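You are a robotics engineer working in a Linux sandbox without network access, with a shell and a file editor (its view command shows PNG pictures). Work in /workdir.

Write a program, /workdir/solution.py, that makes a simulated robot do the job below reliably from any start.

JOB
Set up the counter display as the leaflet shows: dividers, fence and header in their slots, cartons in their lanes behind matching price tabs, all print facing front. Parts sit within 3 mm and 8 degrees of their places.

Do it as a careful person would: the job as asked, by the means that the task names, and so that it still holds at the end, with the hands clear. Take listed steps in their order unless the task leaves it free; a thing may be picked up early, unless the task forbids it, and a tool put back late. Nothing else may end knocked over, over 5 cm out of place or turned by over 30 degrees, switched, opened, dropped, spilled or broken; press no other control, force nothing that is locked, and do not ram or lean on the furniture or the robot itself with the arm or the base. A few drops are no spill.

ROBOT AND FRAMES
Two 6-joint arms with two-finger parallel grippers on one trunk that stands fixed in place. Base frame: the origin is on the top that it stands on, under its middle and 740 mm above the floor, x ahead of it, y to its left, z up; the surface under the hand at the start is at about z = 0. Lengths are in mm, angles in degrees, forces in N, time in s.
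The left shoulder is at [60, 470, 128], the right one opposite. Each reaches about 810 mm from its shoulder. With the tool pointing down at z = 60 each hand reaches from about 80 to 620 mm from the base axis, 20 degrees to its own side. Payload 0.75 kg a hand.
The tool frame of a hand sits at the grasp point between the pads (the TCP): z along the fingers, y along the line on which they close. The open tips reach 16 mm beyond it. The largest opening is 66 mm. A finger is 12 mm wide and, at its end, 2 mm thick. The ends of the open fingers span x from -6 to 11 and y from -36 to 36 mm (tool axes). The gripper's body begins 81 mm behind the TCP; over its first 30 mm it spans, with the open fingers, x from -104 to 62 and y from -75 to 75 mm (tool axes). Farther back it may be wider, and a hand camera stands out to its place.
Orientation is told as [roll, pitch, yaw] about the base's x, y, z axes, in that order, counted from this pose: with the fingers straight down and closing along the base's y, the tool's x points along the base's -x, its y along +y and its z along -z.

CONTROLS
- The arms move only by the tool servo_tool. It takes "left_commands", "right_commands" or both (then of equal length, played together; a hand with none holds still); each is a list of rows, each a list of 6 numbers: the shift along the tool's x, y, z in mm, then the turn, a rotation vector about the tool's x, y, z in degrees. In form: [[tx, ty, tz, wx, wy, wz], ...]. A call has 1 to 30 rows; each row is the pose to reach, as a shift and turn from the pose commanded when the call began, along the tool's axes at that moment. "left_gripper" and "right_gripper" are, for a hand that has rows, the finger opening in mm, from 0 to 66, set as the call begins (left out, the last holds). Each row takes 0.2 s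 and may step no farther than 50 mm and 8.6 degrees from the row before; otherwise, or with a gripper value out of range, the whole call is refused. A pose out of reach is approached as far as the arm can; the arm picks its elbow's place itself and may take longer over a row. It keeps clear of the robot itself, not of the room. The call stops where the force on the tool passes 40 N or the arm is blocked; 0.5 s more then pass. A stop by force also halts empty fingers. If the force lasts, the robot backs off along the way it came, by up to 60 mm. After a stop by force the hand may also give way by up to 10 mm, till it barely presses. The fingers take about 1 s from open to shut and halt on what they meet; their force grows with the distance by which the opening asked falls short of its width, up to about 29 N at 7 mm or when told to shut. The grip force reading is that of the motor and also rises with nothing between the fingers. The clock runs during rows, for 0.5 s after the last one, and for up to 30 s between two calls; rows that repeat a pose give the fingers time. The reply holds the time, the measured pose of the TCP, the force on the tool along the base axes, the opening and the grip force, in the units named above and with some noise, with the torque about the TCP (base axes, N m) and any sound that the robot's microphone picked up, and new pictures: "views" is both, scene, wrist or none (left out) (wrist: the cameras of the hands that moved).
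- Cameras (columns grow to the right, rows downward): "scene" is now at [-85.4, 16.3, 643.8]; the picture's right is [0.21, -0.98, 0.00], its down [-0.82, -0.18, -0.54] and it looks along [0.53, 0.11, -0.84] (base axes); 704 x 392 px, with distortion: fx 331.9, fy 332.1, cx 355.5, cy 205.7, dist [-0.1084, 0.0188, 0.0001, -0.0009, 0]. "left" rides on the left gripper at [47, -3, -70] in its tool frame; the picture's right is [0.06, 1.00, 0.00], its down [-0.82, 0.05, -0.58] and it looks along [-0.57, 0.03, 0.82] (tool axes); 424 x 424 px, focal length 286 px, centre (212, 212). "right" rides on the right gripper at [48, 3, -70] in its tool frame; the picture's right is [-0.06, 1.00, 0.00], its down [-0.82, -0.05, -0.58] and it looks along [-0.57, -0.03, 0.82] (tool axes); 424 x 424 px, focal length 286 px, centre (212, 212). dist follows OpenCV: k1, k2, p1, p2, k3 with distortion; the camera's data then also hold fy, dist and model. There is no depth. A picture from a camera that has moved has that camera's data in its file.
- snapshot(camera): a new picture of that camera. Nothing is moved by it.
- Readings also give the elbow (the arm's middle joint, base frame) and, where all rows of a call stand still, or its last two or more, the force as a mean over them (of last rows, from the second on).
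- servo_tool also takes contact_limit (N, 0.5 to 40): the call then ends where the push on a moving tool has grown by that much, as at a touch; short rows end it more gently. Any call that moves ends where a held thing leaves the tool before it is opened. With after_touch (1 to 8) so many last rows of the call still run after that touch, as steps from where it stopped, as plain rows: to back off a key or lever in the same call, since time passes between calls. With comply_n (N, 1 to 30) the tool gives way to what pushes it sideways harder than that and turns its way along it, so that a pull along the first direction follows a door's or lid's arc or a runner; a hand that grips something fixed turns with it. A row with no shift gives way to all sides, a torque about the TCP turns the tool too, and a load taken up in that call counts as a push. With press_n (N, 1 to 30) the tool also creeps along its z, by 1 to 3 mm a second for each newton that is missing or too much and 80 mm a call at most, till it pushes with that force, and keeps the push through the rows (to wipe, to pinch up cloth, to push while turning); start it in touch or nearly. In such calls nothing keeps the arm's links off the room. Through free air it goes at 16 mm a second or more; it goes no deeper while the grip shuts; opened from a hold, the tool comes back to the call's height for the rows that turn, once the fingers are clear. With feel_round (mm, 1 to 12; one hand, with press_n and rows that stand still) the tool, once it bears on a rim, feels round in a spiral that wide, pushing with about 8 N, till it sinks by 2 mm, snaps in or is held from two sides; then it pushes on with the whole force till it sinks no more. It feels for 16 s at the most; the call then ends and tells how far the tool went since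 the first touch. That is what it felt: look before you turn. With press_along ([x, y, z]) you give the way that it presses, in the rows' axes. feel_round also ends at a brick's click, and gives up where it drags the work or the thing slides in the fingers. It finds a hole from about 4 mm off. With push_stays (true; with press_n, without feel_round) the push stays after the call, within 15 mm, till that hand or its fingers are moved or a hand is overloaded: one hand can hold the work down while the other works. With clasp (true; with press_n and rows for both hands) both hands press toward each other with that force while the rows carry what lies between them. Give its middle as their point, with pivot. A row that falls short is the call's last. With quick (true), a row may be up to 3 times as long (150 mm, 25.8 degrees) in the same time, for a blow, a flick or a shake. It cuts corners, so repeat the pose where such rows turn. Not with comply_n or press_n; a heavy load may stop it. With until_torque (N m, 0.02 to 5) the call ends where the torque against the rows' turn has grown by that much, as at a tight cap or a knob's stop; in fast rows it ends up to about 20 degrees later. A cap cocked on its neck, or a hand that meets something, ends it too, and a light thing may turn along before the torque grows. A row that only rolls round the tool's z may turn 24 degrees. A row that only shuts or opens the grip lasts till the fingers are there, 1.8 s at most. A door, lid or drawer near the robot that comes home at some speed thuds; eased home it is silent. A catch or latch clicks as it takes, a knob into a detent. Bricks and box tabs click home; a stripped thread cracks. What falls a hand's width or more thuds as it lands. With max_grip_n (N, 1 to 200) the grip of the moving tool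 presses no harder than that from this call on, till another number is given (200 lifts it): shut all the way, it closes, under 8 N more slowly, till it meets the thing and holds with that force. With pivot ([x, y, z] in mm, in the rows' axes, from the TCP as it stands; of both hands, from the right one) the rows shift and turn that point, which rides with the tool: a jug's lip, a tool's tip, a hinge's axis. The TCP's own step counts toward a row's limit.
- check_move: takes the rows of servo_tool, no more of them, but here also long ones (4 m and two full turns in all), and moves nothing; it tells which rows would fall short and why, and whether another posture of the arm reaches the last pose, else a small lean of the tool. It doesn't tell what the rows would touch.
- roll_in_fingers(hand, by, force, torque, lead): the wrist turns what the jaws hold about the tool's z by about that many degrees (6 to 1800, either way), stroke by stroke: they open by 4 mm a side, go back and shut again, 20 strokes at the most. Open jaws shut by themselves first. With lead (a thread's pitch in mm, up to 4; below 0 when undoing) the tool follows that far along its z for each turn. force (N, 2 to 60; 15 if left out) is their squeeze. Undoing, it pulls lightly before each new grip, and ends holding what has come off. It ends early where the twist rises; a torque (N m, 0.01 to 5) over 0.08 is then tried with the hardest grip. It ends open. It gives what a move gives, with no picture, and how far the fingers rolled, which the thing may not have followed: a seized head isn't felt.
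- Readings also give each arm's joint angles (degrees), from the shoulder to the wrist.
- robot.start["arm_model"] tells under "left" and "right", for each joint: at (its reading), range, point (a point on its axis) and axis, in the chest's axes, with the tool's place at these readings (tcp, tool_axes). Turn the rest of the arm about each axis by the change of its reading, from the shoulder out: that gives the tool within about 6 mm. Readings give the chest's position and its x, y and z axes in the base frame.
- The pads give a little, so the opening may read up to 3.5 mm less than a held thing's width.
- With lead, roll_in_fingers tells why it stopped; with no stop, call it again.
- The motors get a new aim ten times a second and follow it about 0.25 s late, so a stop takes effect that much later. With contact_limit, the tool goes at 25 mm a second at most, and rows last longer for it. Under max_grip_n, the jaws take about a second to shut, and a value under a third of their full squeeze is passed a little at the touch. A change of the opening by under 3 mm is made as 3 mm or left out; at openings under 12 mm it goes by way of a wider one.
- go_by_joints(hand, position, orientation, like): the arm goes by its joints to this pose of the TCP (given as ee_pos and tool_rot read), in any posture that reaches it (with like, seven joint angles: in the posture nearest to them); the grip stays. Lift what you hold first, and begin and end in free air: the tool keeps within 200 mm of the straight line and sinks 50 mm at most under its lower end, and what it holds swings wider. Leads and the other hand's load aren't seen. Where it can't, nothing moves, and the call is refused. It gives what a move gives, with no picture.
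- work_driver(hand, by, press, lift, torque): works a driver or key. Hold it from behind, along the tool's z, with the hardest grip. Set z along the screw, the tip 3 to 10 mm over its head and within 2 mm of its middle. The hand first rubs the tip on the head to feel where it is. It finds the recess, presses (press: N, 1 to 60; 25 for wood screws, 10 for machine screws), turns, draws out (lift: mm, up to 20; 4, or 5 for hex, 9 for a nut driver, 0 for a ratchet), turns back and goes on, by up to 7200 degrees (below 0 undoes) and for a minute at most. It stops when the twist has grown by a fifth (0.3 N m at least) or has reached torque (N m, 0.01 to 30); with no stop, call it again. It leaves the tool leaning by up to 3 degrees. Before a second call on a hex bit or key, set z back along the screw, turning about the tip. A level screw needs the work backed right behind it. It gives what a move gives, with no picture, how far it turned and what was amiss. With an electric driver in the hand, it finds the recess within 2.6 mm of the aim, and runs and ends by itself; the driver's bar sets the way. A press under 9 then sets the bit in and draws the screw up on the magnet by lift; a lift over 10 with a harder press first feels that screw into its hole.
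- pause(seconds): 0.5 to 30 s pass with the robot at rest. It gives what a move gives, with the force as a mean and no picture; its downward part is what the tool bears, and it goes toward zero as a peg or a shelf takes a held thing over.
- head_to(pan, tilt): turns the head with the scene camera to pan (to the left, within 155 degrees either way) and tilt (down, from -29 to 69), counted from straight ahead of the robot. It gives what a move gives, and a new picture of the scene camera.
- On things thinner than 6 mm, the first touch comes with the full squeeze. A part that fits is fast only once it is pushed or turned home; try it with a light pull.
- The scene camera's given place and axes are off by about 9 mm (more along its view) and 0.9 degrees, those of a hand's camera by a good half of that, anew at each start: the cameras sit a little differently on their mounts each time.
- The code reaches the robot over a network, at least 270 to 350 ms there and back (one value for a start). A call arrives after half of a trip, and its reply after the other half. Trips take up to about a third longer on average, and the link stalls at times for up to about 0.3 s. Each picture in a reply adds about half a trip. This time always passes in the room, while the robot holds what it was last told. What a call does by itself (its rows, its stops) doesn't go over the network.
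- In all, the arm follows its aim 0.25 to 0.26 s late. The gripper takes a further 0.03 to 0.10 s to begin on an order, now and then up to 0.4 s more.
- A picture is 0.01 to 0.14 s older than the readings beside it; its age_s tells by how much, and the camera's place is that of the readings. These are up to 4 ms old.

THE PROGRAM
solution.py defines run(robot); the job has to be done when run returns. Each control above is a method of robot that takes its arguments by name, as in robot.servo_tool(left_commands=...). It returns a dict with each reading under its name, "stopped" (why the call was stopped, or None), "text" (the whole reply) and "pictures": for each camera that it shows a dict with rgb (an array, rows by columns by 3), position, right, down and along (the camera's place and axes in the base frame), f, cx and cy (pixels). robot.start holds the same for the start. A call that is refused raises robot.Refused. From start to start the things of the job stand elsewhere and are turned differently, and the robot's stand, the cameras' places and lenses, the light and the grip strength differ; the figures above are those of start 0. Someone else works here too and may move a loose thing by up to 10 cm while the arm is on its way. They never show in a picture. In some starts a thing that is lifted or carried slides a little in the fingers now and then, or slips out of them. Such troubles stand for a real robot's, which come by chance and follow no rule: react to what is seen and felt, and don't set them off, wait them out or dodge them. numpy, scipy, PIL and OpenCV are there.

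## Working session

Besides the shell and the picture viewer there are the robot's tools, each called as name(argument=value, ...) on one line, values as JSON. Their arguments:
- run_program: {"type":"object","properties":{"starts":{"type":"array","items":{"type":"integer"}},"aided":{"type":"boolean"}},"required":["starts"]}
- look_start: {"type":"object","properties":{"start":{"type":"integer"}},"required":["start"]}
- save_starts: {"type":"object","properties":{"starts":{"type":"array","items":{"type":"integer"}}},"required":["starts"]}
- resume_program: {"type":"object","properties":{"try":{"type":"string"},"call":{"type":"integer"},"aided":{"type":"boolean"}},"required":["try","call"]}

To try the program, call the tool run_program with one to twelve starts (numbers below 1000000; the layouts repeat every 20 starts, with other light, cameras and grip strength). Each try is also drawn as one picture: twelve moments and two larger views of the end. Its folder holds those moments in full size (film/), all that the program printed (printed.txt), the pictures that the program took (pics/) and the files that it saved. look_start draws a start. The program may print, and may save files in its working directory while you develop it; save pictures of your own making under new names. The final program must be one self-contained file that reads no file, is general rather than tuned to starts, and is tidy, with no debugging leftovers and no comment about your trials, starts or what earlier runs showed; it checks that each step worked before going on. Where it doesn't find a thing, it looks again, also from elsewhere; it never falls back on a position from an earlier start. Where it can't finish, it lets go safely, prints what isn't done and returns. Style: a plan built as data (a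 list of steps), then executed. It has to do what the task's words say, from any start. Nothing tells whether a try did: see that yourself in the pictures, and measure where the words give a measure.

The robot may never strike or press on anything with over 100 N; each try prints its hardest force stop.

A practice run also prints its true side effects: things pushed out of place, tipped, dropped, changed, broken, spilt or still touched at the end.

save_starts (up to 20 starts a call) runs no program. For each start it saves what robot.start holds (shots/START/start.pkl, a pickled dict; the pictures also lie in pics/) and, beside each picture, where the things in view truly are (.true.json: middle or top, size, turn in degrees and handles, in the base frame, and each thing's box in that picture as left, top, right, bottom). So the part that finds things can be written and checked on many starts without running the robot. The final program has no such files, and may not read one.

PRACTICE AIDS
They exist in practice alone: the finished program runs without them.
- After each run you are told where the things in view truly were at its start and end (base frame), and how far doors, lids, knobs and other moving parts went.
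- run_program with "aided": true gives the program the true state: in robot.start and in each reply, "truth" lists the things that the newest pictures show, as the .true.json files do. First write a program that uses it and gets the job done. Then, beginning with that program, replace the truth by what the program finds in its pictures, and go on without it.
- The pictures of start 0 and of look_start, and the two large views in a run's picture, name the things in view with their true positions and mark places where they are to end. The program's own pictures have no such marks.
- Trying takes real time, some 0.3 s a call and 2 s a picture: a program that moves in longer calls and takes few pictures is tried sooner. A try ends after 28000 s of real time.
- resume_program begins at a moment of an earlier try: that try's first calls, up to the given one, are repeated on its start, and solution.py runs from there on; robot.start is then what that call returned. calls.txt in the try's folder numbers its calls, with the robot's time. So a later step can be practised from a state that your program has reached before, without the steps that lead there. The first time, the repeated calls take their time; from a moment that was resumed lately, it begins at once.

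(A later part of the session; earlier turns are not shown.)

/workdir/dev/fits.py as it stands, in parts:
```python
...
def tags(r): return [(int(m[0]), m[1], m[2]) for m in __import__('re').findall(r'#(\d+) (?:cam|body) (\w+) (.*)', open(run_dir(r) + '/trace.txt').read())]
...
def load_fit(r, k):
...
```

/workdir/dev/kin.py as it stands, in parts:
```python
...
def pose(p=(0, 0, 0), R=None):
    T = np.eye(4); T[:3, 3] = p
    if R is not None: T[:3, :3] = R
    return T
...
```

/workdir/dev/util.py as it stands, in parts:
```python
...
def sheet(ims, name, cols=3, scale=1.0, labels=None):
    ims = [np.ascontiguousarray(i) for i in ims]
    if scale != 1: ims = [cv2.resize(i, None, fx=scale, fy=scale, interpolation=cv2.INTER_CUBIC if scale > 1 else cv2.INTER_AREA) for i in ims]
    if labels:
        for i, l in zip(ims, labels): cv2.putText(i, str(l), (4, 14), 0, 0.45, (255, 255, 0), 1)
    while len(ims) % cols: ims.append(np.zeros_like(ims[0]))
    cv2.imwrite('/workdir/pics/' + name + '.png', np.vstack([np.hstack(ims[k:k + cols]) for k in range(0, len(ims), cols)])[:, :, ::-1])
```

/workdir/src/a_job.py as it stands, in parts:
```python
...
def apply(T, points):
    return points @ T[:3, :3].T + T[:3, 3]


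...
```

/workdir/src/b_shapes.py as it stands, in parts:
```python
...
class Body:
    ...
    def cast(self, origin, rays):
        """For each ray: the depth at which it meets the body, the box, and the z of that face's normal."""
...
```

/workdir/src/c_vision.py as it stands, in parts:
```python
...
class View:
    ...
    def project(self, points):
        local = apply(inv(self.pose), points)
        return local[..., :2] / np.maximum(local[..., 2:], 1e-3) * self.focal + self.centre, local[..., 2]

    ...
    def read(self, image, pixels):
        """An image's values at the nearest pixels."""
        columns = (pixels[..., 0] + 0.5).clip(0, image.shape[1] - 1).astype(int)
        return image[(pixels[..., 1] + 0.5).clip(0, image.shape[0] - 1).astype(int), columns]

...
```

View /workdir/pics/f.png

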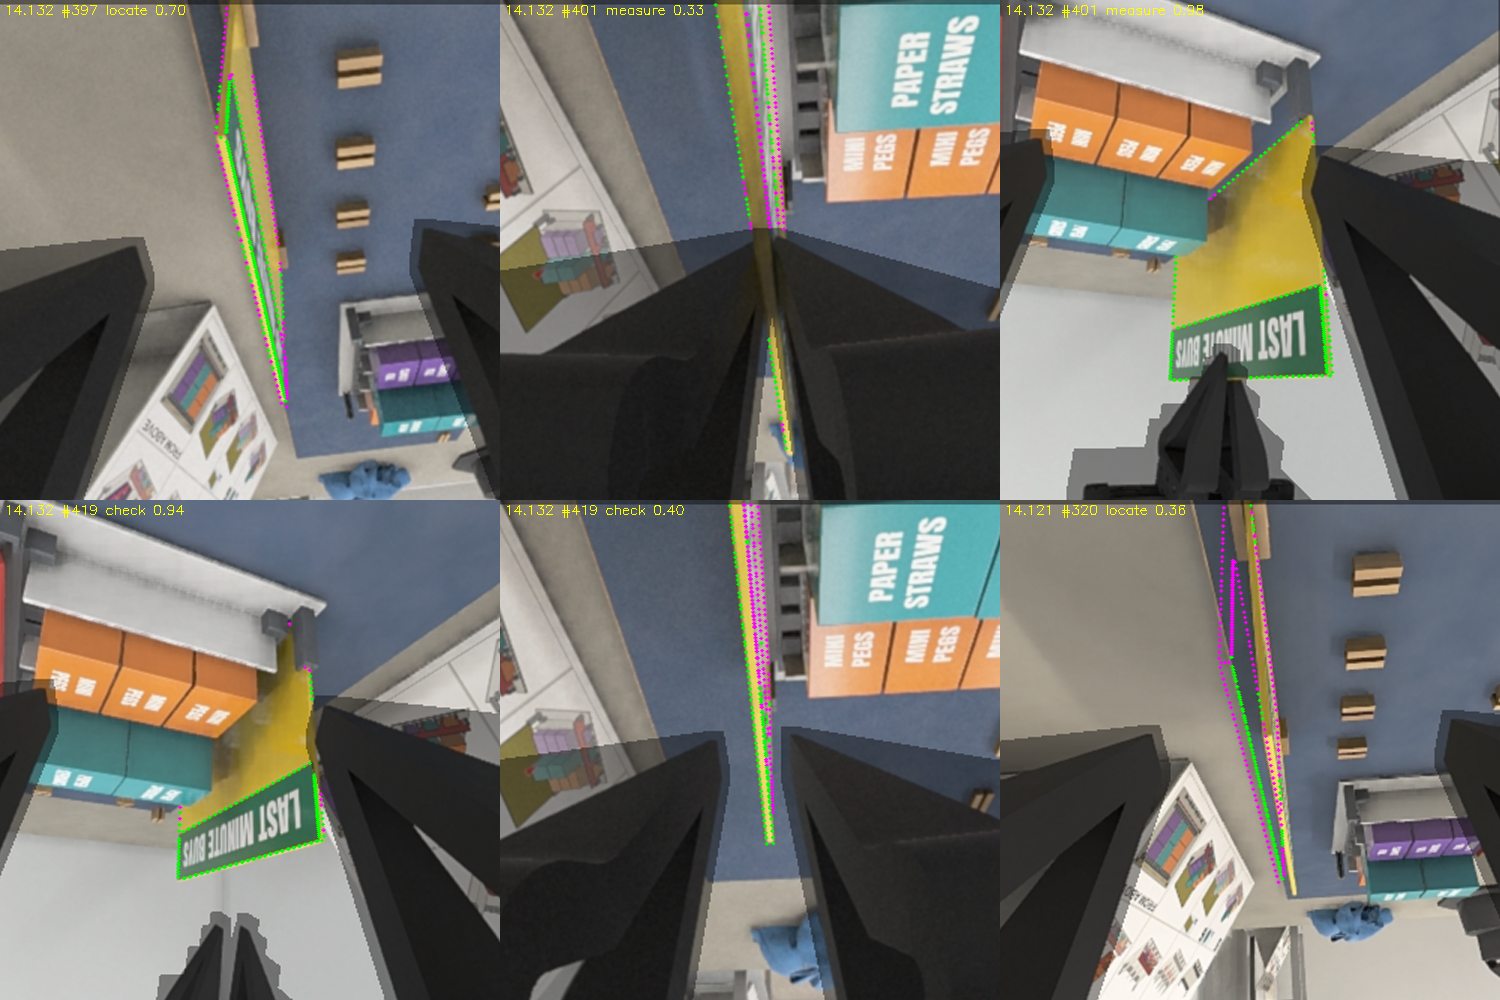

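```bash
cd /workdir/dev; ./tr 14.100 170 | grep -n -B4 'SETBACK the orange' | cut -c1-170; ./tr 14.132 170 | sed -n '101,140p;263,278p'
```

```text
229-[288 598s] print side 1.0
230-[288 598s] LEG orange tab ('left', 'final', 35, 'yaw -90 tilt 20') cpu 52
231-[291 607s] #165 body locate orange tab 0.2 11 moved [-1.1 -0.0 -0.0 0.0 -0.0 0.7] at [-105.0 339.6 10.1 0.0 -0.3 0.5]
232-[291 607s] FORGET orange tab [182.9 345.8 27.7] locate
233:[291 607s] SETBACK the orange tab is not where it was
--
239-[298 628s] print side 1.0
240-[298 628s] LEG orange tab ('left', 'final', 35, 'yaw -90 tilt 20') cpu 54
241-[300 636s] #169 body locate orange tab 0.2 12 moved [-0.8 0.1 -0.0 0.0 -0.0 0.9] at [-104.7 339.5 10.2 0.0 -0.1 0.8]
242-[300 636s] FORGET orange tab [183.2 345.7 27.8] locate
243:[300 636s] SETBACK the orange tab is not where it was
[151 326s] #83 body tray_in tray 0.9 286 moved [0.0 -0.3 -0. -0. 0. 0.0] at [330.1 -95.9 17.6 -0. 0. 0.0]
[151 326s] LEG fence ('right', 'final', 13, 'yaw 90 tilt -0') cpu 34
[153 333s] #84 body locate fence 0.5 106 moved [-1.2 1.2 -0.0 0. -0.0 0.6] at [-100.3 -255.2 12.3 0. -0.0 0.2]
[155 336s] #85 body locate fence 0.5 145 moved [0.2 0.1 -0.1 0.0 -0.5 -0.1] at [-100.0 -255.1 12.2 0.0 -0.6 0.0]
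[159 343s] settle right [-0.5 -0.4 0.7 0.3 -0.0 -0.0]
[161 347s] glide right [-0.2 -0.7 -0.1 -0.0 -0.0 0.0] F [0.1 0.2 -2.3]
[165 357s] #86 cam sight 0.6 201 [-0.0 -0.2 -0.2 -0.1 -0.1 -0.2]
[166 357s] #87 cam sight 0.7 160 [-0.3 -0.0 0.4 0.0 -0.0 -0.1]
[166 357s] #88 body measure fence 0.7 206 moved [0.3 -0.0 1.5 3.0 -0.9 0.1] at [-80.6 -0.3 42.4 0.2 -2.9 0.2]
[169 361s] settle right [0.7 -0.7 -0.0 -0.0 0.0 0.0]
[170 368s] feel right [0.2 0.9 5.2 0.3 -0.4 -0.1] F [-0.2 -1.9 14.9]
[171 368s] #89 cam sight 0.5 197 [-0.1 -0.1 0.0 -0.2 -0.0 -0.]
[172 368s] #90 cam sight 0.8 158 [-0.2 -0.1 0.2 0.0 0.0 -0.]
[172 368s] #91 body measure fence 0.8 224 moved [0.3 0.0 -0.2 0.3 -0.6 -0.0] at [-81.7 1.0 36.8 0.8 -0.3 -0.1]
[173 371s] glide right [0.1 -0.0 -2.1 -0.3 0.1 -0.0] F [1.1 0.4 -2.3]
[174 371s] #92 cam sight 0.5 214 [0.0 -0.2 0.0 -0.1 0.0 0.0]
[175 371s] #93 cam sight 0.8 161 [-0.2 -0.0 0.4 0.0 0.0 -0.0]
[175 371s] #94 body tray_in tray 0.7 217 moved [0.1 -0.2 0. -0. 0. 0.0] at [330.2 -95.8 17.6 -0. 0. 0.0]
[175 371s] #95 body measure fence 0.8 162 moved [0.9 0.0 -0.5 -0.0 0.1 0.0] at [-82.0 0.7 44.3 0.5 -0.1 -0.3]
[176 374s] settle right [0.7 0.0 -1.2 -0.1 -0.1 0.1]
[177 380s] feel right [0.6 0.4 5.5 0.3 -0.2 0.0] F [0.2 -1.2 11.3]
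[178 380s] #96 cam sight 0.5 210 [0.3 -0.2 0.2 -0.2 -0.0 -0.0]
[179 380s] #97 cam sight 0.8 160 [-0.2 0.1 0.1 0.0 0.0 -0.0]
[179 380s] #98 body tray_in tray 0.8 221 moved [-0.1 0.1 0. -0. -0. 0.] at [330.0 -95.6 17.6 -0. -0. 0.0]
[179 380s] #99 body measure fence 0.7 220 moved [0.2 -0. 0.4 -0. -0.8 -0.0] at [-81.0 0.3 36.6 1.0 0.1 0.0]
[180 383s] glide right [-0.3 -0.4 -1.8 -0.1 0.0 -0.1] F [-0.4 0. -2.8]
[181 383s] #100 cam sight 0.5 212 [-0.2 -0.1 -0.1 -0.0 0. 0.0]
[182 383s] #101 cam sight 0.8 165 [-0.3 0.1 0.1 0. 0.0 -0.0]
[182 383s] #102 body measure fence 0.8 168 moved [-0.0 -0.0 -0.1 0.0 0.0 0.0] at [-82.0 0.0 43. 0.7 0.3 -0.2]
[185 388s] settle right [0.0 -0.3 -0.7 -0.1 -0.0 0.0]
[186 394s] feel right [2.1 -0.3 -0.4 -0.0 0.1 0.3] F [1.4 0.2 4.1]
[187 394s] #103 cam sight 0.5 204 [0.1 0.2 -0.0 -0.0 0.0 -0.0]
[188 394s] #104 cam sight 0.8 158 [0.1 -0.0 -0.0 -0.0 -0.0 -0.0]
[188 394s] #105 body tray_in tray 0.8 227 moved [-0.1 -0.0 -0. 0. -0. -0.0] at [329.8 -95.7 17.6 0. -0. -0.0]
[188 394s] #106 body measure fence 0.8 229 moved [1.0 0.0 -0.0 -0.0 -4.5 -0.4] at [-80.2 0.0 31.1 4.3 0.3 0.5]
[189 398s] glide right [0.9 -0.7 -2.5 -0.0 0.0 0.1] F [0.3 0.3 -2.2]
[190 398s] #107 cam sight 0.6 222 [0.3 0.0 -0.2 0.1 -0.0 0.0]
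[191 398s] #108 cam sight 0.8 180 [0.0 -0.0 0.0 -0. -0.0 0.0]
[191 398s] #109 body tray_in tray 0.8 261 moved [0.0 0.1 -0. 0. -0. 0.0] at [329.9 -95.6 17.6 0. -0. -0.0]
[191 398s] #110 body measure fence 0.7 158 moved [0.3 0.0 -0.6 -0.1 0.2 0.2] at [-80.6 -1.2 48.7 3.9 0.5 0.2]
[287 574s] SETBACK the fence would not go in
[291 588s] #199 body tray_in tray 0.8 291 moved [0.0 0.2 -0. -0. 0. 0.0] at [330.2 -95.7 17.6 -0. 0. 0.0]
[295 603s] #200 cam sight 0.5 236 [0.0 -0.1 -0.2 0.2 0.1 -0.0]
[296 603s] #201 cam sight 0.7 156 [0.0 -0.1 0.1 -0.0 0.0 -0.0]
[296 603s] #202 body measure fence 0.8 186 moved [-0.6 -0.0 4.5 -0.2 -0.0 -0.0] at [-82.9 -0.6 40.9 -0.7 -0.2 -0.0]
[297 605s] settle right [-0.2 -0.6 -0.7 -0.2 0.0 -0.1]
[298 612s] feel right [0.4 -0.2 5.9 0.0 0.0 -0.2] F [-1.6 -1.5 12.7]
[299 612s] #203 cam sight 0.6 249 [0.1 0.0 0.1 -0.1 -0.0 0.0]
[300 612s] #204 cam sight 0.8 155 [-0.1 -0.2 0.0 -0.0 0.0 -0.0]
[300 612s] #205 body measure fence 0.8 248 moved [-1.3 0.1 -0.6 0.3 -0.1 -0.6] at [-81.6 1. 37.6 0.1 0. 0.3]
[301 615s] SETBACK the fence slipped out of the fingers
[306 628s] #206 body tray_in tray 0.8 238 moved [0.0 0.3 0. -0. 0. 0.0] at [330.2 -95.7 17.6 -0. 0. 0.0]
[306 628s] LEG fence ('right', 'final', 23, 'yaw 90 tilt -0') cpu 57
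[308 636s] #207 body locate fence 0.3 65 moved [-0.8 -1.6 -0.0 -0.1 0.0 -0.1] at [-82.1 -1.6 18.0 -0.0 0.0 0.2]
[308 636s] PLACED 4 fence [-0.8 -1.6 0.0 -0.0 0.0 0.2]
[310 642s] #208 body tray_in tray 0.8 237 moved [0.0 0.2 0. -0. 0. 0.0] at [330.2 -95.7 17.6 -0. 0. 0.0]
```

```bash
cd /workdir/dev; ./tr 14.132 170 | sed -n '141,262p' | grep 'measure\|feel' | cut -c1-130; python hit.py 14.132:91,106,205,207 14.100:165 c=4 s=1.2 crop=480; grep -n '^30[01]' ../runs/014_start132/calls.txt | cut -c1-400
```

```text
[193 407s] feel right [1.3 1.1 5.9 0.5 -0.3 -0.0] F [-0.4 -0.8 12.3]
[195 407s] #114 body measure fence 0.8 167 moved [0.6 -0.0 0.5 -0.0 0.1 0.1] at [-80.7 0.8 36.5 0.5 0.1 -0.2]
[198 410s] #118 body measure fence 0.7 162 moved [0.1 0.0 -0.3 -0.0 0.1 0.0] at [-80.9 0.1 42.8 0.3 0.4 -0.2]
[201 420s] feel right [0.8 0.1 5.3 0.2 -0.0 0.0] F [0. -0.3 12.4]
[203 420s] #122 body measure fence 0.7 229 moved [-0.3 -0.0 0.2 0.1 -0.4 -0.1] at [-81.0 0.5 36.5 0.6 0.1 0.3]
[206 423s] #126 body measure fence 0.8 178 moved [-1.3 0.0 -0.3 -0.0 -0.3 0.0] at [-81.4 1.2 42.2 0.7 0.2 0.0]
[209 434s] feel right [0.9 0.3 5.3 0.4 -0.6 -0.0] F [-1.4 -1.7 10.5]
[211 434s] #130 body measure fence 0.8 172 moved [1.2 -0.0 0.4 -0.1 -0.5 0.0] at [-81.1 -0.9 36.5 0.7 -0.5 -0.1]
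[214 437s] #134 body measure fence 0.8 173 moved [-0.9 0.0 -0.7 0.0 -0.2 0.0] at [-81.5 -0.3 42.7 0.3 -0.4 -0.2]
[216 447s] feel right [2.1 -1.6 -1.6 -0.4 0.1 0.0] F [1.6 0. 0.1]
[218 447s] #137 body measure fence 0.8 184 moved [1.0 0.1 -0.7 -0.0 -4.5 -0.3] at [-80.0 -1.4 30.1 3.8 0.7 0.0]
[221 450s] #141 body measure fence 0.7 225 moved [0.4 0.0 -0. 0.0 -0.0 0.0] at [-80.2 -2.7 48.6 3.7 0.6 0.2]
[230 479s] #145 body measure fence 0.7 169 moved [-3.4 -0.1 5.2 -0.0 0.5 0.1] at [-82.8 2.2 39.2 -1.0 -0.2 -0.0]
[233 489s] feel right [0.3 0.0 5.3 0.0 -0.0 0.2] F [-0.8 -2. 13.2]
[235 489s] #148 body measure fence 0.8 180 moved [2.7 -0. 0.1 -0.2 -0.7 -0.0] at [-81.9 -2.5 37.1 0.5 0.4 0.1]
[238 492s] #152 body measure fence 0.8 184 moved [0.7 0.0 -0.3 -0.3 -0.0 -0.0] at [-82.6 -4.1 43.0 0.4 0.8 -0.0]
[241 503s] feel right [0.4 0.0 6.0 0.2 -0.2 0.1] F [-1.4 -2.6 12.7]
[243 503s] #155 body measure fence 0.7 246 moved [-1.5 -0.0 0.4 0.3 -0.6 -0.0] at [-81.3 1.3 36.8 0.7 -0.5 0.2]
[246 506s] #159 body measure fence 0.7 245 moved [0.4 0.0 -0.4 0.0 0.2 0.1] at [-81.5 1.1 42.5 0.3 -0.4 0.0]
[251 519s] feel right [0.5 -0.7 5.6 0.1 0.1 0.0] F [-1.5 -3.4 12.7]
[253 519s] #163 body measure fence 0.8 253 moved [-0.8 -0. 0.0 0.0 -0.4 -0.1] at [-81.0 -0.0 36.9 0.5 0.3 0.2]
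[256 522s] #167 body measure fence 0.7 244 moved [1.3 0.0 -0.2 -0.1 -0.0 0.1] at [-82.2 -2.6 42.5 -0.1 1. -0.1]
[259 532s] feel right [0.2 0.4 5.8 0.4 -0.4 0.1] F [-0.7 -1.1 11.1]
[261 532s] #171 body measure fence 0.8 191 moved [-0.5 -0.0 0.6 -0.1 -0.4 0.0] at [-81.9 1.3 36.8 0.5 -0.3 -0.0]
[264 535s] #175 body measure fence 0.8 180 moved [0.7 0.0 -0.6 -0.1 -0. -0.0] at [-83.3 -0.4 42.2 0.2 -0.2 -0.1]
[266 545s] feel right [1.0 0.6 5.7 0.2 -0.0 0.0] F [-0.4 -1.1 13.6]
[268 545s] #178 body measure fence 0.8 191 moved [-0.2 -0.0 0.0 -0.1 -0.4 -0.0] at [-81.0 0.7 37.2 0.6 0.3 0.0]
[271 548s] #182 body measure fence 0.8 182 moved [0.6 0.0 -0.5 -0.0 -0.0 0.] at [-81.2 0.6 42.8 0.3 0.4 -0.0]
[274 558s] feel right [0.3 -0.1 6.2 0.5 -0.2 0.1] F [-2.6 -3.1 11.1]
[276 558s] #186 body measure fence 0.7 250 moved [-1.2 -0.0 0.8 0.5 -0.4 -0.0] at [-81.4 1.2 36.7 0.7 -0.7 0.2]
[279 560s] #190 body measure fence 0.8 187 moved [0.8 0.0 -0.7 -0.1 0.2 0.0] at [-82.5 -0.7 42.8 0.3 -0.6 -0.0]
[282 571s] feel right [1.0 0.3 5.6 -0.0 -0.0 0.1] F [1.4 1.1 16.]
[284 571s] #194 body measure fence 0.8 195 moved [-0.4 -0.0 0.0 -0.1 -0.6 -0.0] at [-81.0 0.6 37.2 0.5 0.5 0.1]
[287 574s] #198 body measure fence 0.8 191 moved [0.0 0.0 -0.2 0.1 0.0 0.1] at [-81.7 -0.7 41.8 -0.0 0.8 -0.2]
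300:300 612.9 s snapshot
301:301 614.6 s servo_tool
```

View /workdir/pics/f.png

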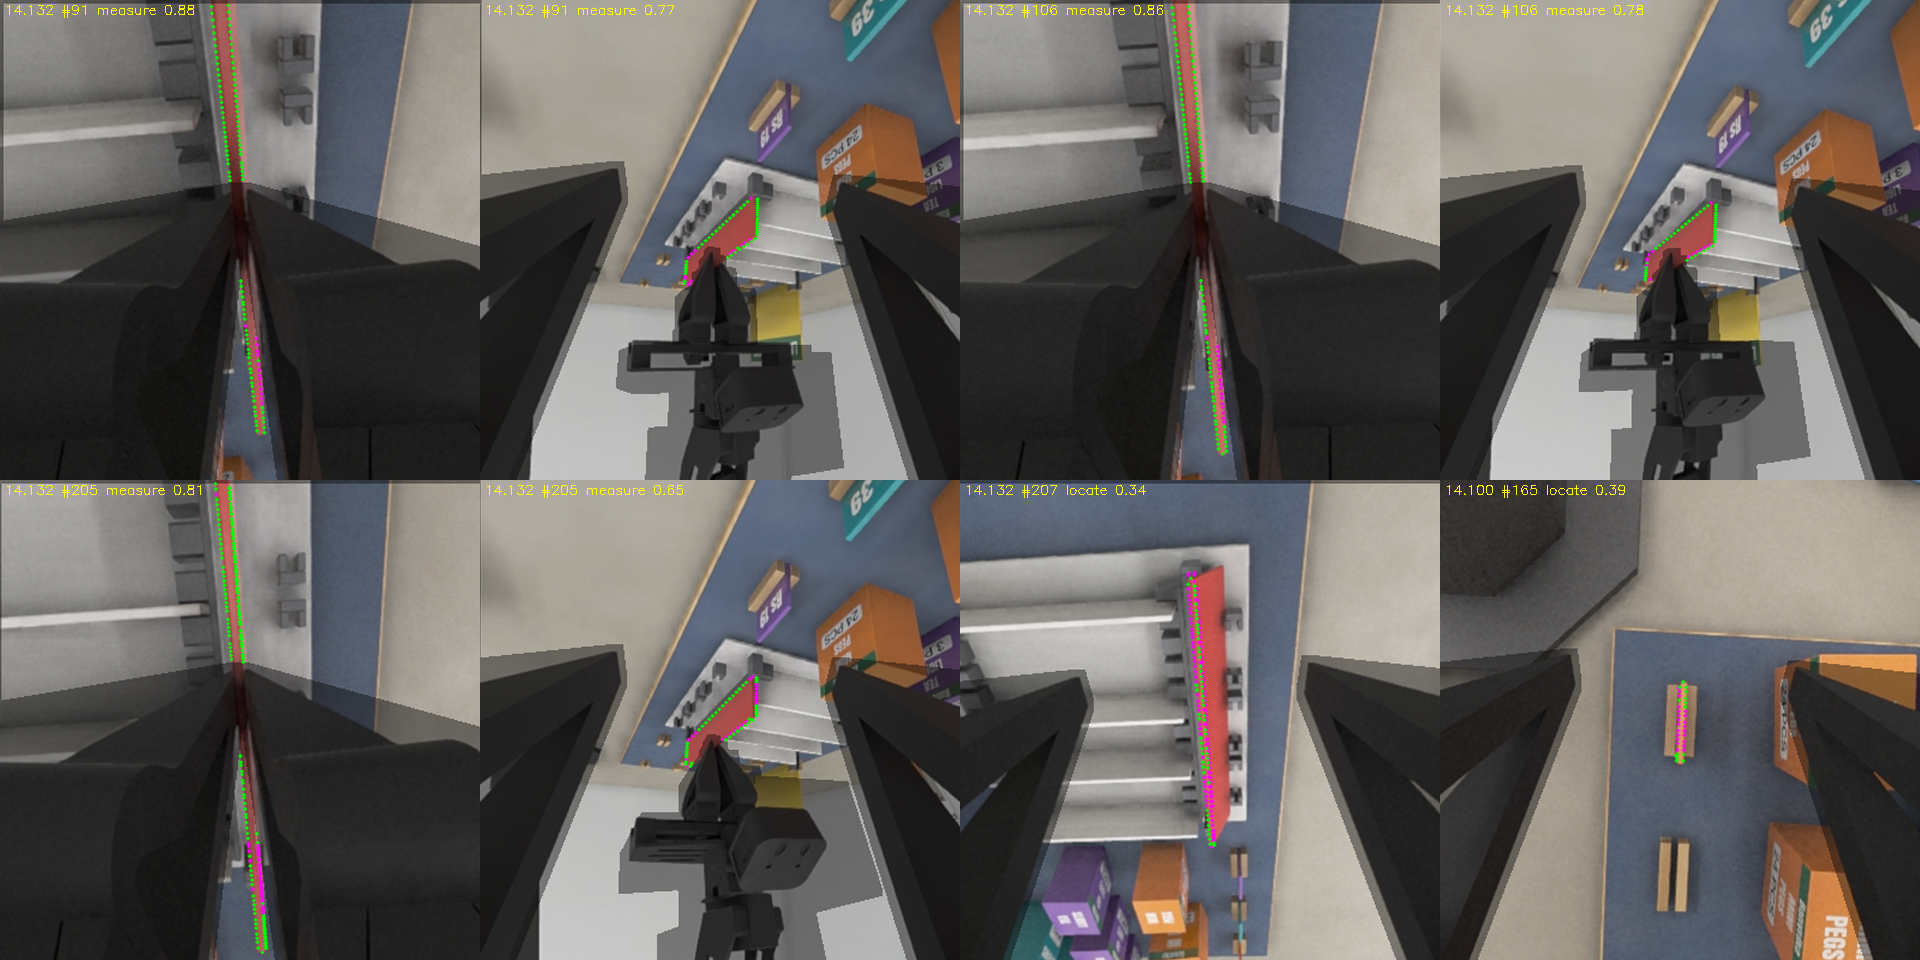

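```bash
cd /workdir/dev; for d in ../runs/01[1-4]_start*; do echo -n "$(basename $d) "; grep -m1 'measure fence' $d/trace.txt | sed 's/  */ /g' | cut -c1-130; echo -n "    feels:"; awk '/LEG fence/{f=1} /PLACED 4/{f=0} f&&/feel/{n++} END{print n}' $d/trace.txt; done | paste - - ; grep -h ' gap .*(0, 200' ../runs/01[1-4]_start*/trace.txt | awk '{print $(NF-1)}' | sort -n | uniq -c | tr '\n' ' '; python hit.py 14.132:88,91 c=4 s=3 crop=450
```

```text
011_start60     feels:	011_start61     feels:
011_start64     feels:	011_start72     feels:
011_start73     feels:	012_start20 [160 347s] #77 body measure fence 0.85 220 moved [ 0.9 0.02 -1.61 0.24 -0.44 0.13] at [-81.67 -0.09 44.33 0.08 -0.01 -0.15]
    feels:2	012_start81 [162 342s] #79 body measure fence 0.83 216 moved [ 2.21 0.09 -0.61 0.17 0.37 0.22] at [-82.49 -3.06 43.56 -0.67 -0.24 -0.33]
    feels:1	012_start92 [155 331s] #77 body measure fence 0.88 234 moved [ 1.47 -0.14 0.54 0.42 -0.06 -0.19] at [-79.55 -1.82 45.43 -0.12 -0.33 0.27]
    feels:2	012_start93 [160 336s] #77 body measure fence 0.69 227 moved [ 0.93 -0.32 1.72 2.87 -0.26 -0.45] at [-78.75 -2.4 42.47 -0.21 -3.33 0.36]
    feels:5	013_start101 [159 340s] #77 body measure fence 0.75 257 moved [ 2.58 0.02 -0.76 1.08 -0.22 0.02] at [-80.01 -1.41 44.91 0.13 -1.13 0.01]
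    feels:3	013_start112 [157 342s] #77 body measure fence 0.66 211 moved [ 0.29 -0.12 1.39 1.23 -0.56 -0.01] at [-80.25 -0.12 41.09 -0.28 -0.89 0.24]
    feels:12	013_start113 [202 425s] #110 body measure fence 0.52 178 moved [-0.16 -0.41 -1.59 0.56 -0.39 -1.08] at [-80.71 -0.34 45.33 0.05 -0.9 1.24]
    feels:24	013_start80 [179 388s] #90 body measure fence 0.81 277 moved [ 2.18 0.02 -0.76 0.48 -0.64 0.08] at [-79.26 -2.11 43.97 -0.02 -0.68 0.01]
    feels:12	014_start100 [197 409s] #116 body measure fence 0.91 285 moved [ 1.27 -0.01 2.43 0.63 -0.31 -0.01] at [-80.3 -1.64 40.33 -0.27 -0.45 0.41]
    feels:2	014_start103 [168 350s] #86 body measure fence 0.56 189 moved [ 0.6 0.01 -0.62 0.15 -0.35 -0.1 ] at [-80.45 -1.65 44.22 -0.36 -0.39 -0.01]
    feels:2	014_start105 [165 365s] #87 body measure fence 0.56 163 moved [ 1.63 -0.18 1.17 0.13 -0.21 0.07] at [-80.6 -3.54 44.72 -0.49 -0.2 0.32]
    feels:3	014_start121 [182 392s] #102 body measure fence 0.76 197 moved [ 1.68 0.08 -0.45 0.29 0.21 0.24] at [-78.4 -2.8 44.75 -0.42 -0.15 -0.15]
    feels:1	014_start132 [166 357s] #88 body measure fence 0.75 206 moved [ 0.36 -0.04 1.59 3.04 -0.97 0.12] at [-80.65 -0.31 42.43 0.24 -2.93 0.2 ]
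    feels:15	014_start133 [173 378s] #93 body measure fence 0.84 292 moved [ 0.79 0.01 0.15 1.24 -0.36 0.01] at [-80.07 -2.24 44.05 -0.38 -1.39 0.16]
    feels:1	
     13 1.7      37 1.8      35 1.9      41 2.0       1 2.1 
```

View /workdir/pics/f.png

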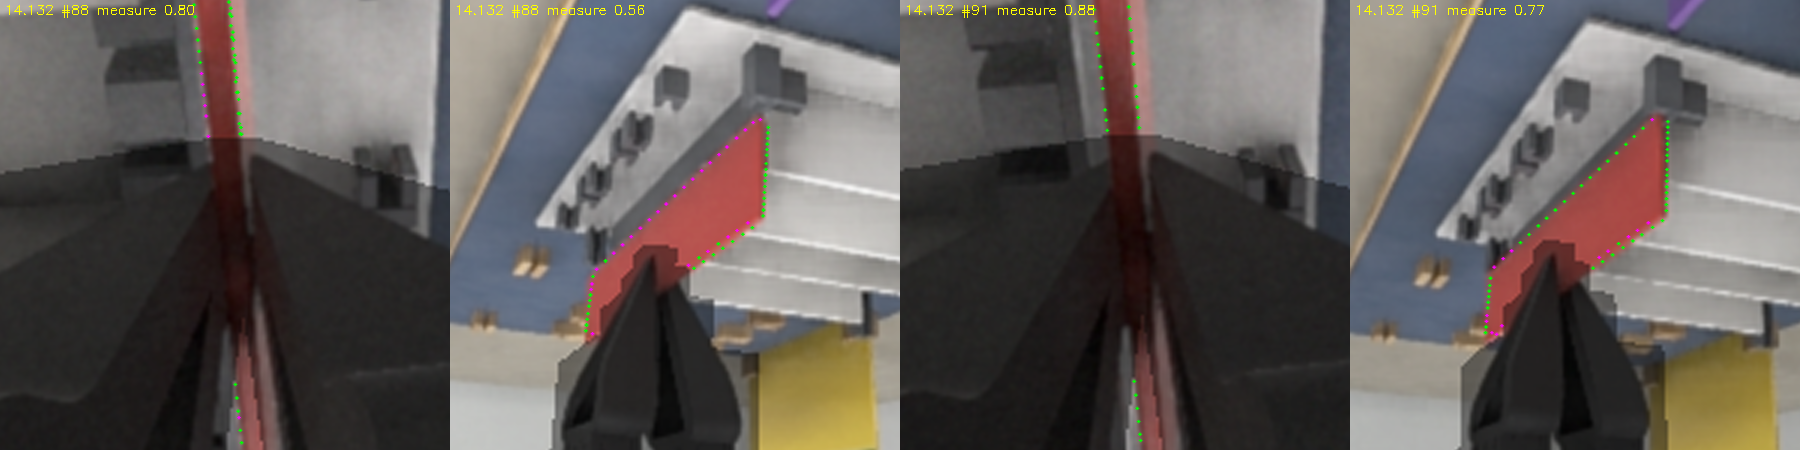

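```bash
cd /workdir/runs; grep -A2 -B1 'slipped' 01[1-4]_start*/trace.txt | sed 's/  */ /g' | cut -c1-260; cd ../dev;  ./tr 14.133 150 | grep -B22 'header slipped' | grep -v 'cam sight'; cat ../runs/014_start133/printed.txt | tail -5; ls ../runs/014_start133/pics | tail -20 | tr '\n' ' '
```

```text
014_start100/trace.txt-[353 752s] REPLY {'stopped': 'stopped in row 12 (left hand): the held thing left the tool; the commanded pose is now the measured one', 'stopped in row 12 (left hand)': 'the held thing left the tool; the commanded pose is now the measure
014_start100/trace.txt:[353 752s] SETBACK the tea light carton slipped out of the fingers
014_start100/trace.txt-[354 753s] gap left (35.8,) 36.0 0.0
014_start100/trace.txt-[357 763s] #199 body tray_in tray 0.76 207 moved [-0.18 -0.21 -0. 0. 0. -0.02] at [288.2 6.07 17.6 0. 0. 0.08]
--
014_start132/trace.txt-[300 612s] #205 body measure fence 0.80 248 moved [-1.33 0.16 -0.61 0.38 -0.16 -0.61] at [-81.68 1. 37.61 0.15 0. 0.38]
014_start132/trace.txt:[301 615s] SETBACK the fence slipped out of the fingers
014_start132/trace.txt-[302 616s] gap right (13.9,) 13.9 0.1
014_start132/trace.txt-[306 628s] #206 body tray_in tray 0.88 238 moved [ 0.02 0.31 0. -0. 0. 0.04] at [330.22 -95.73 17.6 -0. 0. 0.01]
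--
014_start132/trace.txt-[415 875s] REPLY {'stopped': 'stopped in row 8 (left hand): the held thing left the tool; the commanded pose is now the measured one', 'stopped in row 8 (left hand)': 'the held thing left the tool; the commanded pose is now the measured 
014_start132/trace.txt:[415 875s] SETBACK the tea light carton slipped out of the fingers
014_start132/trace.txt-[416 877s] gap left (54.8,) 54.5 0.0
014_start132/trace.txt-[419 884s] #260 body tray_in tray 0.88 233 moved [-0.14 0.23 0. -0. 0. 0.04] at [330.17 -95.78 17.6 -0. 0. 0.03]
--
014_start133/trace.txt-[558 1167s] #259 body measure header 0.34 133 moved [ 0.79 1.51 10.19 -0.1 -5.98 -0.94] at [83.72 12.97 95.91 6.26 -0.24 0.22]
014_start133/trace.txt:[559 1172s] SETBACK the header slipped out of the fingers
014_start133/trace.txt-[560 1174s] gap right (13.9,) 13.8 0.1
014_start133/trace.txt-[563 1184s] #260 body tray_in tray 0.72 122 moved [ 0.01 0.07 0. 0. -0. -0.06] at [353.67 18.18 17.6 0. -0. 0.04]
[535 1115s] #247 body check straw carton P0.9 moved [-1.4 0.7 -0.2 -0.1 0.5 0.1] at [-31.2 0.7 47.2 -0.1 0.5 0.1]
[535 1115s] PLACED 15 straw carton [-1.4 0.7 -0.2 -0.1 0.5 0.1]
[537 1120s] #248 body tray_in tray 0.7 125 moved [0.0 0.0 -0. 0. -0. -0.0] at [353.6 18.1 17.6 0. -0. 0.0]
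[537 1120s] LEG header ('right', 'final', 13, 'yaw 90 tilt -38') cpu 81
[539 1124s] #249 body locate header 0.4 174 moved [4.4 -0.7 0.2 0.0 1.9 -0.7] at [149.2 -285.7 64.6 0.0 1.9 -0.1]
[539 1124s] print side 1.0
[539 1124s] LEG header ('right', 'final', 13, 'yaw 90 tilt -38') cpu 82
[541 1132s] #250 body locate header 0.4 153 moved [0.3 -5.1 0.1 -0.5 0.5 0.2] at [149.6 -290.8 64.8 -0.5 2.4 0.0]
[543 1135s] #251 body locate header 0.3 123 moved [-0.6 0. 0.0 -0.0 -0.1 -0.1] at [149. -290.8 64.9 -0.5 2.3 -0.0]
[546 1141s] settle right [0.1 -0.0 0.9 -0.1 -0.0 0.2]
[548 1145s] glide right [-0.0 0.0 -2.2 0.2 -0.1 -0.1] F [0.5 0.4 -2.2]
[553 1155s] #254 body measure header 0.2 125 moved [-3.3 0.3 4.7 0.0 0.3 -0.0] at [82.6 5.6 116.4 -0.5 -0.5 0.1]
[553 1155s] #255 body measure header 0.3 154 moved [0.3 1.5 11.4 -0.2 0.1 -0.4] at [81.4 7.1 108.8 -0.2 -0.5 0.7]
[554 1159s] settle right [0.4 -0.1 1.2 0.1 -0.0 -0.3]
[556 1167s] feel right [2.8 -0.0 0.4 0.4 0.1 -0.5] F [2.7 0.6 6.2]
[558 1167s] #258 body measure header 0.1 36 moved [-7.5 0.1 5.7 1.1 1.0 -0.0] at [85.6 9.2 103.8 -0.7 -0.6 -1.2]
[558 1167s] #259 body measure header 0.3 133 moved [0.7 1.5 10.1 -0.1 -5.9 -0.9] at [83.7 12.9 95.9 6.2 -0.2 0.2]
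[559 1172s] SETBACK the header slipped out of the fingers
no view of the header; trying again
no view of the header; trying again
no view of the header; trying again
Not done: the header at x = 82.3, y = 0 in the tray.
cpu 92 real 1195
614_scene.json 614_scene.png 616_scene.json 616_scene.png 618_scene.json 618_scene.png 620_scene.json 620_scene.png 622_scene.json 622_scene.png 623_scene.json 623_scene.png 624_scene.json 624_scene.png 625_scene.json 625_scene.png 626_scene.json 626_scene.png 627_scene.json 627_scene.png 
```

View /workdir/runs/014_start100/film.png

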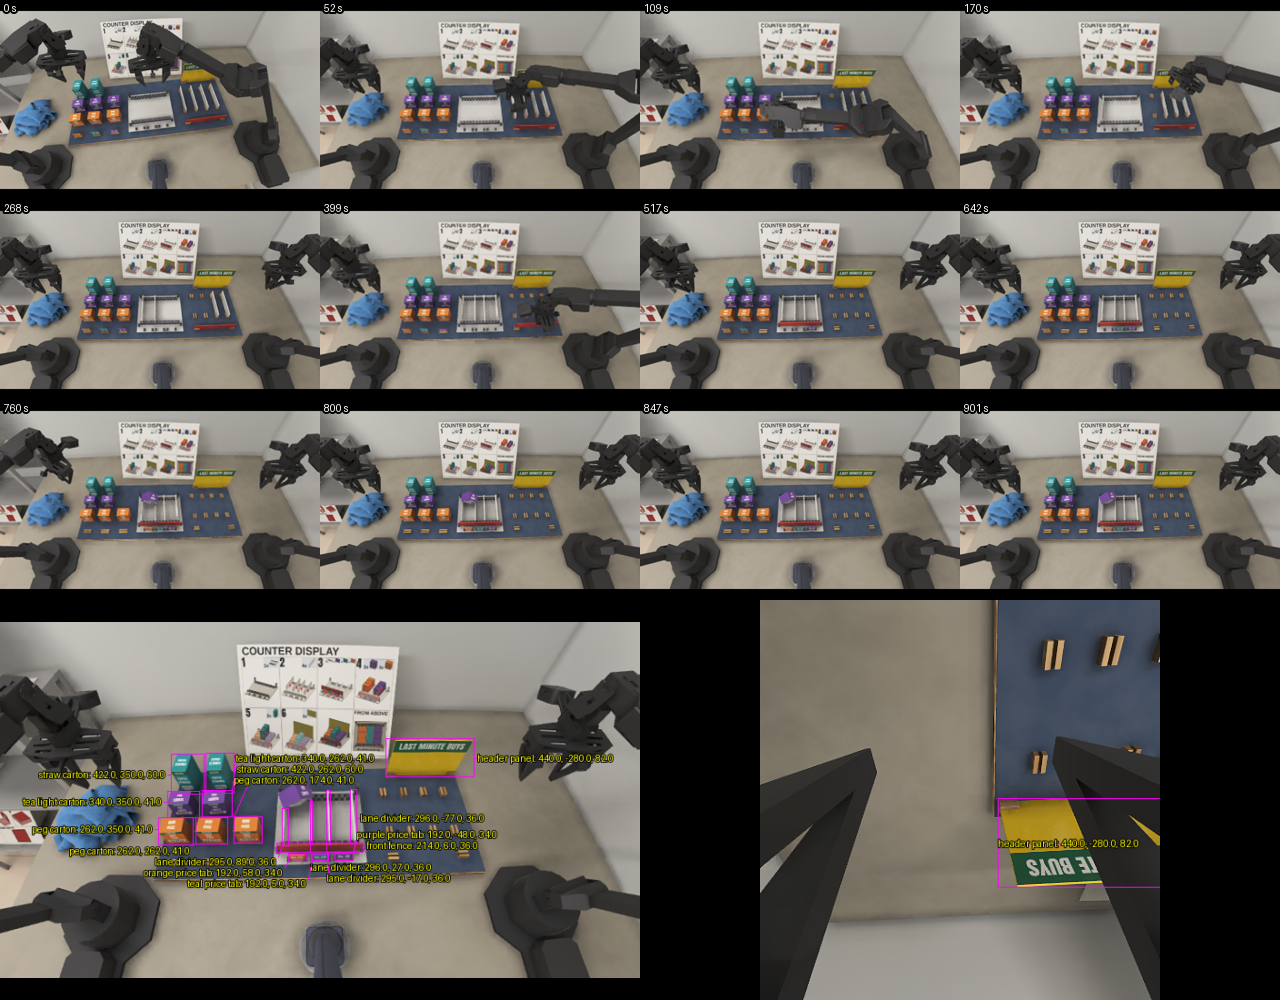

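```bash
cd /workdir/dev; grep -l 'left the tool' ../runs/*/trace.txt; cat > faces.py <<'E'
from fits import *
best={}
for r in ('14.103','14.105','14.132','14.133','14.121','13.112','13.113'):
    for k,who,rest in tags(r):
        if who=='locate' and 'carton' in rest:
            d,views,bodies,tg=load_fit(r,k); v=views[0]
            if d['args'][2] is None: continue
            for p in [b for b in bodies if isinstance(b,Part) and not b.thin and b is tg[0]]:
                c=apply(inv(p.pose),v.pose[:3,3])
                for a in range(3):
                    for s in (-1,1):
                        cen=np.zeros(3); cen[a]=s*p.half[a]; t=c-cen; cos=s*t[a]/norm(t)
                        if cos<0.2: continue
                        u,w={0:(1,2),1:(0,2),2:(1,0)}[a]
                        U,W=np.meshgrid(np.arange(p.half[u],-p.half[u],-0.4),np.arange(p.half[w],-p.half[w],-0.4))
                        P=np.zeros(U.shape+(3,)); P[...,a]=cen[a]; P[...,u]=U; P[...,w]=W
                        px=v.project(apply(p.pose,P))[0]
                        q=px[::6,::6].reshape(-1,2); vis=((v.cast(bodies,q)[1]==bodies.index(p))&(v.read(v.free,q)>0)).mean()
                        im=cv2.remap(v.image,px.astype(np.float32),None,cv2.INTER_CUBIC).clip(0,255).astype(np.uint8)
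                        best.setdefault((p.kind.name,a),[]).append((vis*cos,im,r,k))
ims=[];labs=[]
for key in sorted(best):
    L=sorted(best[key],key=lambda x:-x[0])[:12]
    if key[1]==0:
        g=[(x[1][10:25].astype(float).mean((0,1))) for x in L]; L=[L[i] for i in (np.argmin([a.sum() for a in g]),np.argmax([a.sum() for a in g]),0)]
    for x in L[:(3 if key[1]==0 else 2 if key[1]==1 else 1)]:
        c=np.zeros((250,160,3),np.uint8); c[12:12+x[1].shape[0],:x[1].shape[1]]=x[1][:238]; ims.append(c); labs.append(f'{key[1]} {x[2]}:{x[3]}')
sheet(ims,'f',9,1,labs)
E
python faces.py
```

```text
../runs/013_start112/trace.txt
../runs/014_start100/trace.txt
../runs/014_start132/trace.txt
```

View /workdir/pics/f.png

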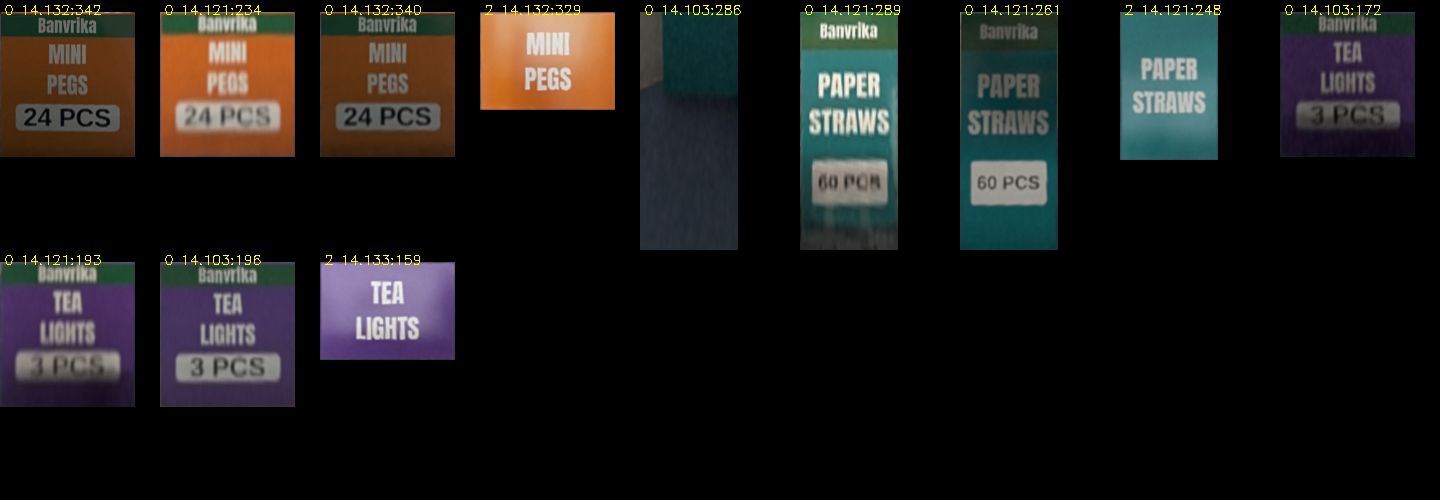

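```bash
cd /workdir/dev; for d in ../runs/01[2-4]*; do grep -B1 'print side' $d/trace.txt | grep -A1 carton | grep -v '^--' | paste - - | awk -v d=$(basename $d) '{printf "%s%s:%s ", (NR==1?d" ":""), $3, $NF} END{print ""}'; done; ./tr 13.112 140 | grep -B6 -A8 'left the tool' | cut -c1-140; ./tr 14.132 140 | grep -B6 -A8 'left the tool' | cut -c1-140
```

```text
013_start112 #164:1.0 #181:1.0 
013_start113 #177:1.0 #191:1.0 #217:1.0 #234:-1.0 #253:1.0 #270:1.0 #288:1.0 
013_start80 #156:1.0 #171:1.0 
014_start100 #195:1.0 
014_start103 #155:1.0 #172:1.0 #189:1.0 #208:-1.0 #219:1.0 #230:1.0 #243:1.0 #256:1.0 
014_start105 #161:1.0 #182:1.0 #199:1.0 #218:-1.0 #229:1.0 #240:1.0 #253:1.0 #278:1.0 
014_start121 #159:1.0 #176:1.0 #193:1.0 #212:1.0 #223:1.0 #234:1.0 #247:1.0 #260:1.0 
014_start132 #256:1.0 #277:1.0 #294:1.0 #313:1.0 #328:-1.0 #339:-1.0 #352:1.0 #371:1.0 
014_start133 #147:1.0 #158:1.0 #169:-1.0 #182:1.0 #193:1.0 #204:1.0 #217:1.0 #234:1.0 
[356 787s] print side 1.0
[356 787s] LEG tea light carton ('left', array([170., 0., 29.]), 42, 'yaw -0 tilt -0') cpu 66
[358 790s] #182 body look_at tea light carton 0.8 80 moved [0.2 0.0 0.0 0.0 -0.0 0.0] at [45.3 257.0 23.3 0.0 -0.2 3.0]
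[360 792s] #183 body pick tea light carton 0.9 125 moved [0.2 -0.1 -0.0 0. 0.0 -0.0] at [45.5 256.9 23.2 0.0 -0.2 3.0]
[362 797s] settle left [0.2 -0.2 0.2 -0.1 -0.0 -0.1]
[364 803s] glide left [0.0 -0.2 -2.4 0.1 0.2 -0.0] F [-0.2 -0.3 -2.6]
[365 806s] REPLY {'stopped': 'stopped in row 5 (left hand): the held thing left the tool; the commanded pose is now the measured one', 'stop
[365 806s] SETBACK the left arm stopped: stopped in row 5 (left hand): the held thing left the tool; the commanded pose is now the measured 
[406 860s] print side 1.0
[406 860s] LEG tea light carton ('left', array([160., 0., 29.]), 40, 'yaw -0 tilt -0') cpu 74
[408 862s] #257 body locate tea light carton 0.9 93 moved [0.2 0.0 -0.0 -0. -0.1 -0.0] at [44.7 169.6 22.6 -0.0 0. -1.8]
[410 864s] #258 body locate tea light carton 0.9 123 moved [-0.0 0.1 -0.1 0.0 -0.0 -0.1] at [44.6 169.7 22.4 -0.0 -0. -1.9]
[412 869s] settle left [-0.3 0.4 1.1 0.1 0.0 -0.0]
[414 872s] #259 body locate tea light carton P0.9 moved [0.7 -0.2 0.6 0. -0.0 -0.0] at [45.3 170.4 22.0 0.1 -0.0 -2.1]
[415 875s] REPLY {'stopped': 'stopped in row 8 (left hand): the held thing left the tool; the commanded pose is now the measured one', 'stop
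[415 875s] SETBACK the tea light carton slipped out of the fingers
[419 884s] #260 body tray_in tray 0.8 233 moved [-0.1 0.2 0. -0. 0. 0.0] at [330.1 -95.7 17.6 -0. 0. 0.0]
[419 884s] LEG tea light carton ('left', array([160., 0., 29.]), 40, 'yaw -0 tilt -0') cpu 76
[421 890s] #261 body locate tea light carton P0.9 moved [-0.8 -0.7 -0.5 -0.2 0.3 0.1] at [45.1 170.2 23.0 0.0 0.3 -1.9]
[423 892s] #262 body locate tea light carton P0.9 moved [0.0 -0.0 -0.3 0.0 0.1 -0.0] at [45.1 170.2 22.6 0.1 0.4 -1.9]
[428 900s] settle left [-0.2 -0.3 0.8 -0.1 -0.2 0.1]
[430 904s] #263 body locate tea light carton P0.9 moved [0. 0.0 0.3 0. -0.0 -0.0] at [45.4 170.4 22.4 -0.0 0.7 -1.9]
[431 907s] glide left [-0.1 0.6 -1.8 0.0 -0.0 -0.0] F [-0.3 -0.4 -1.1]
```

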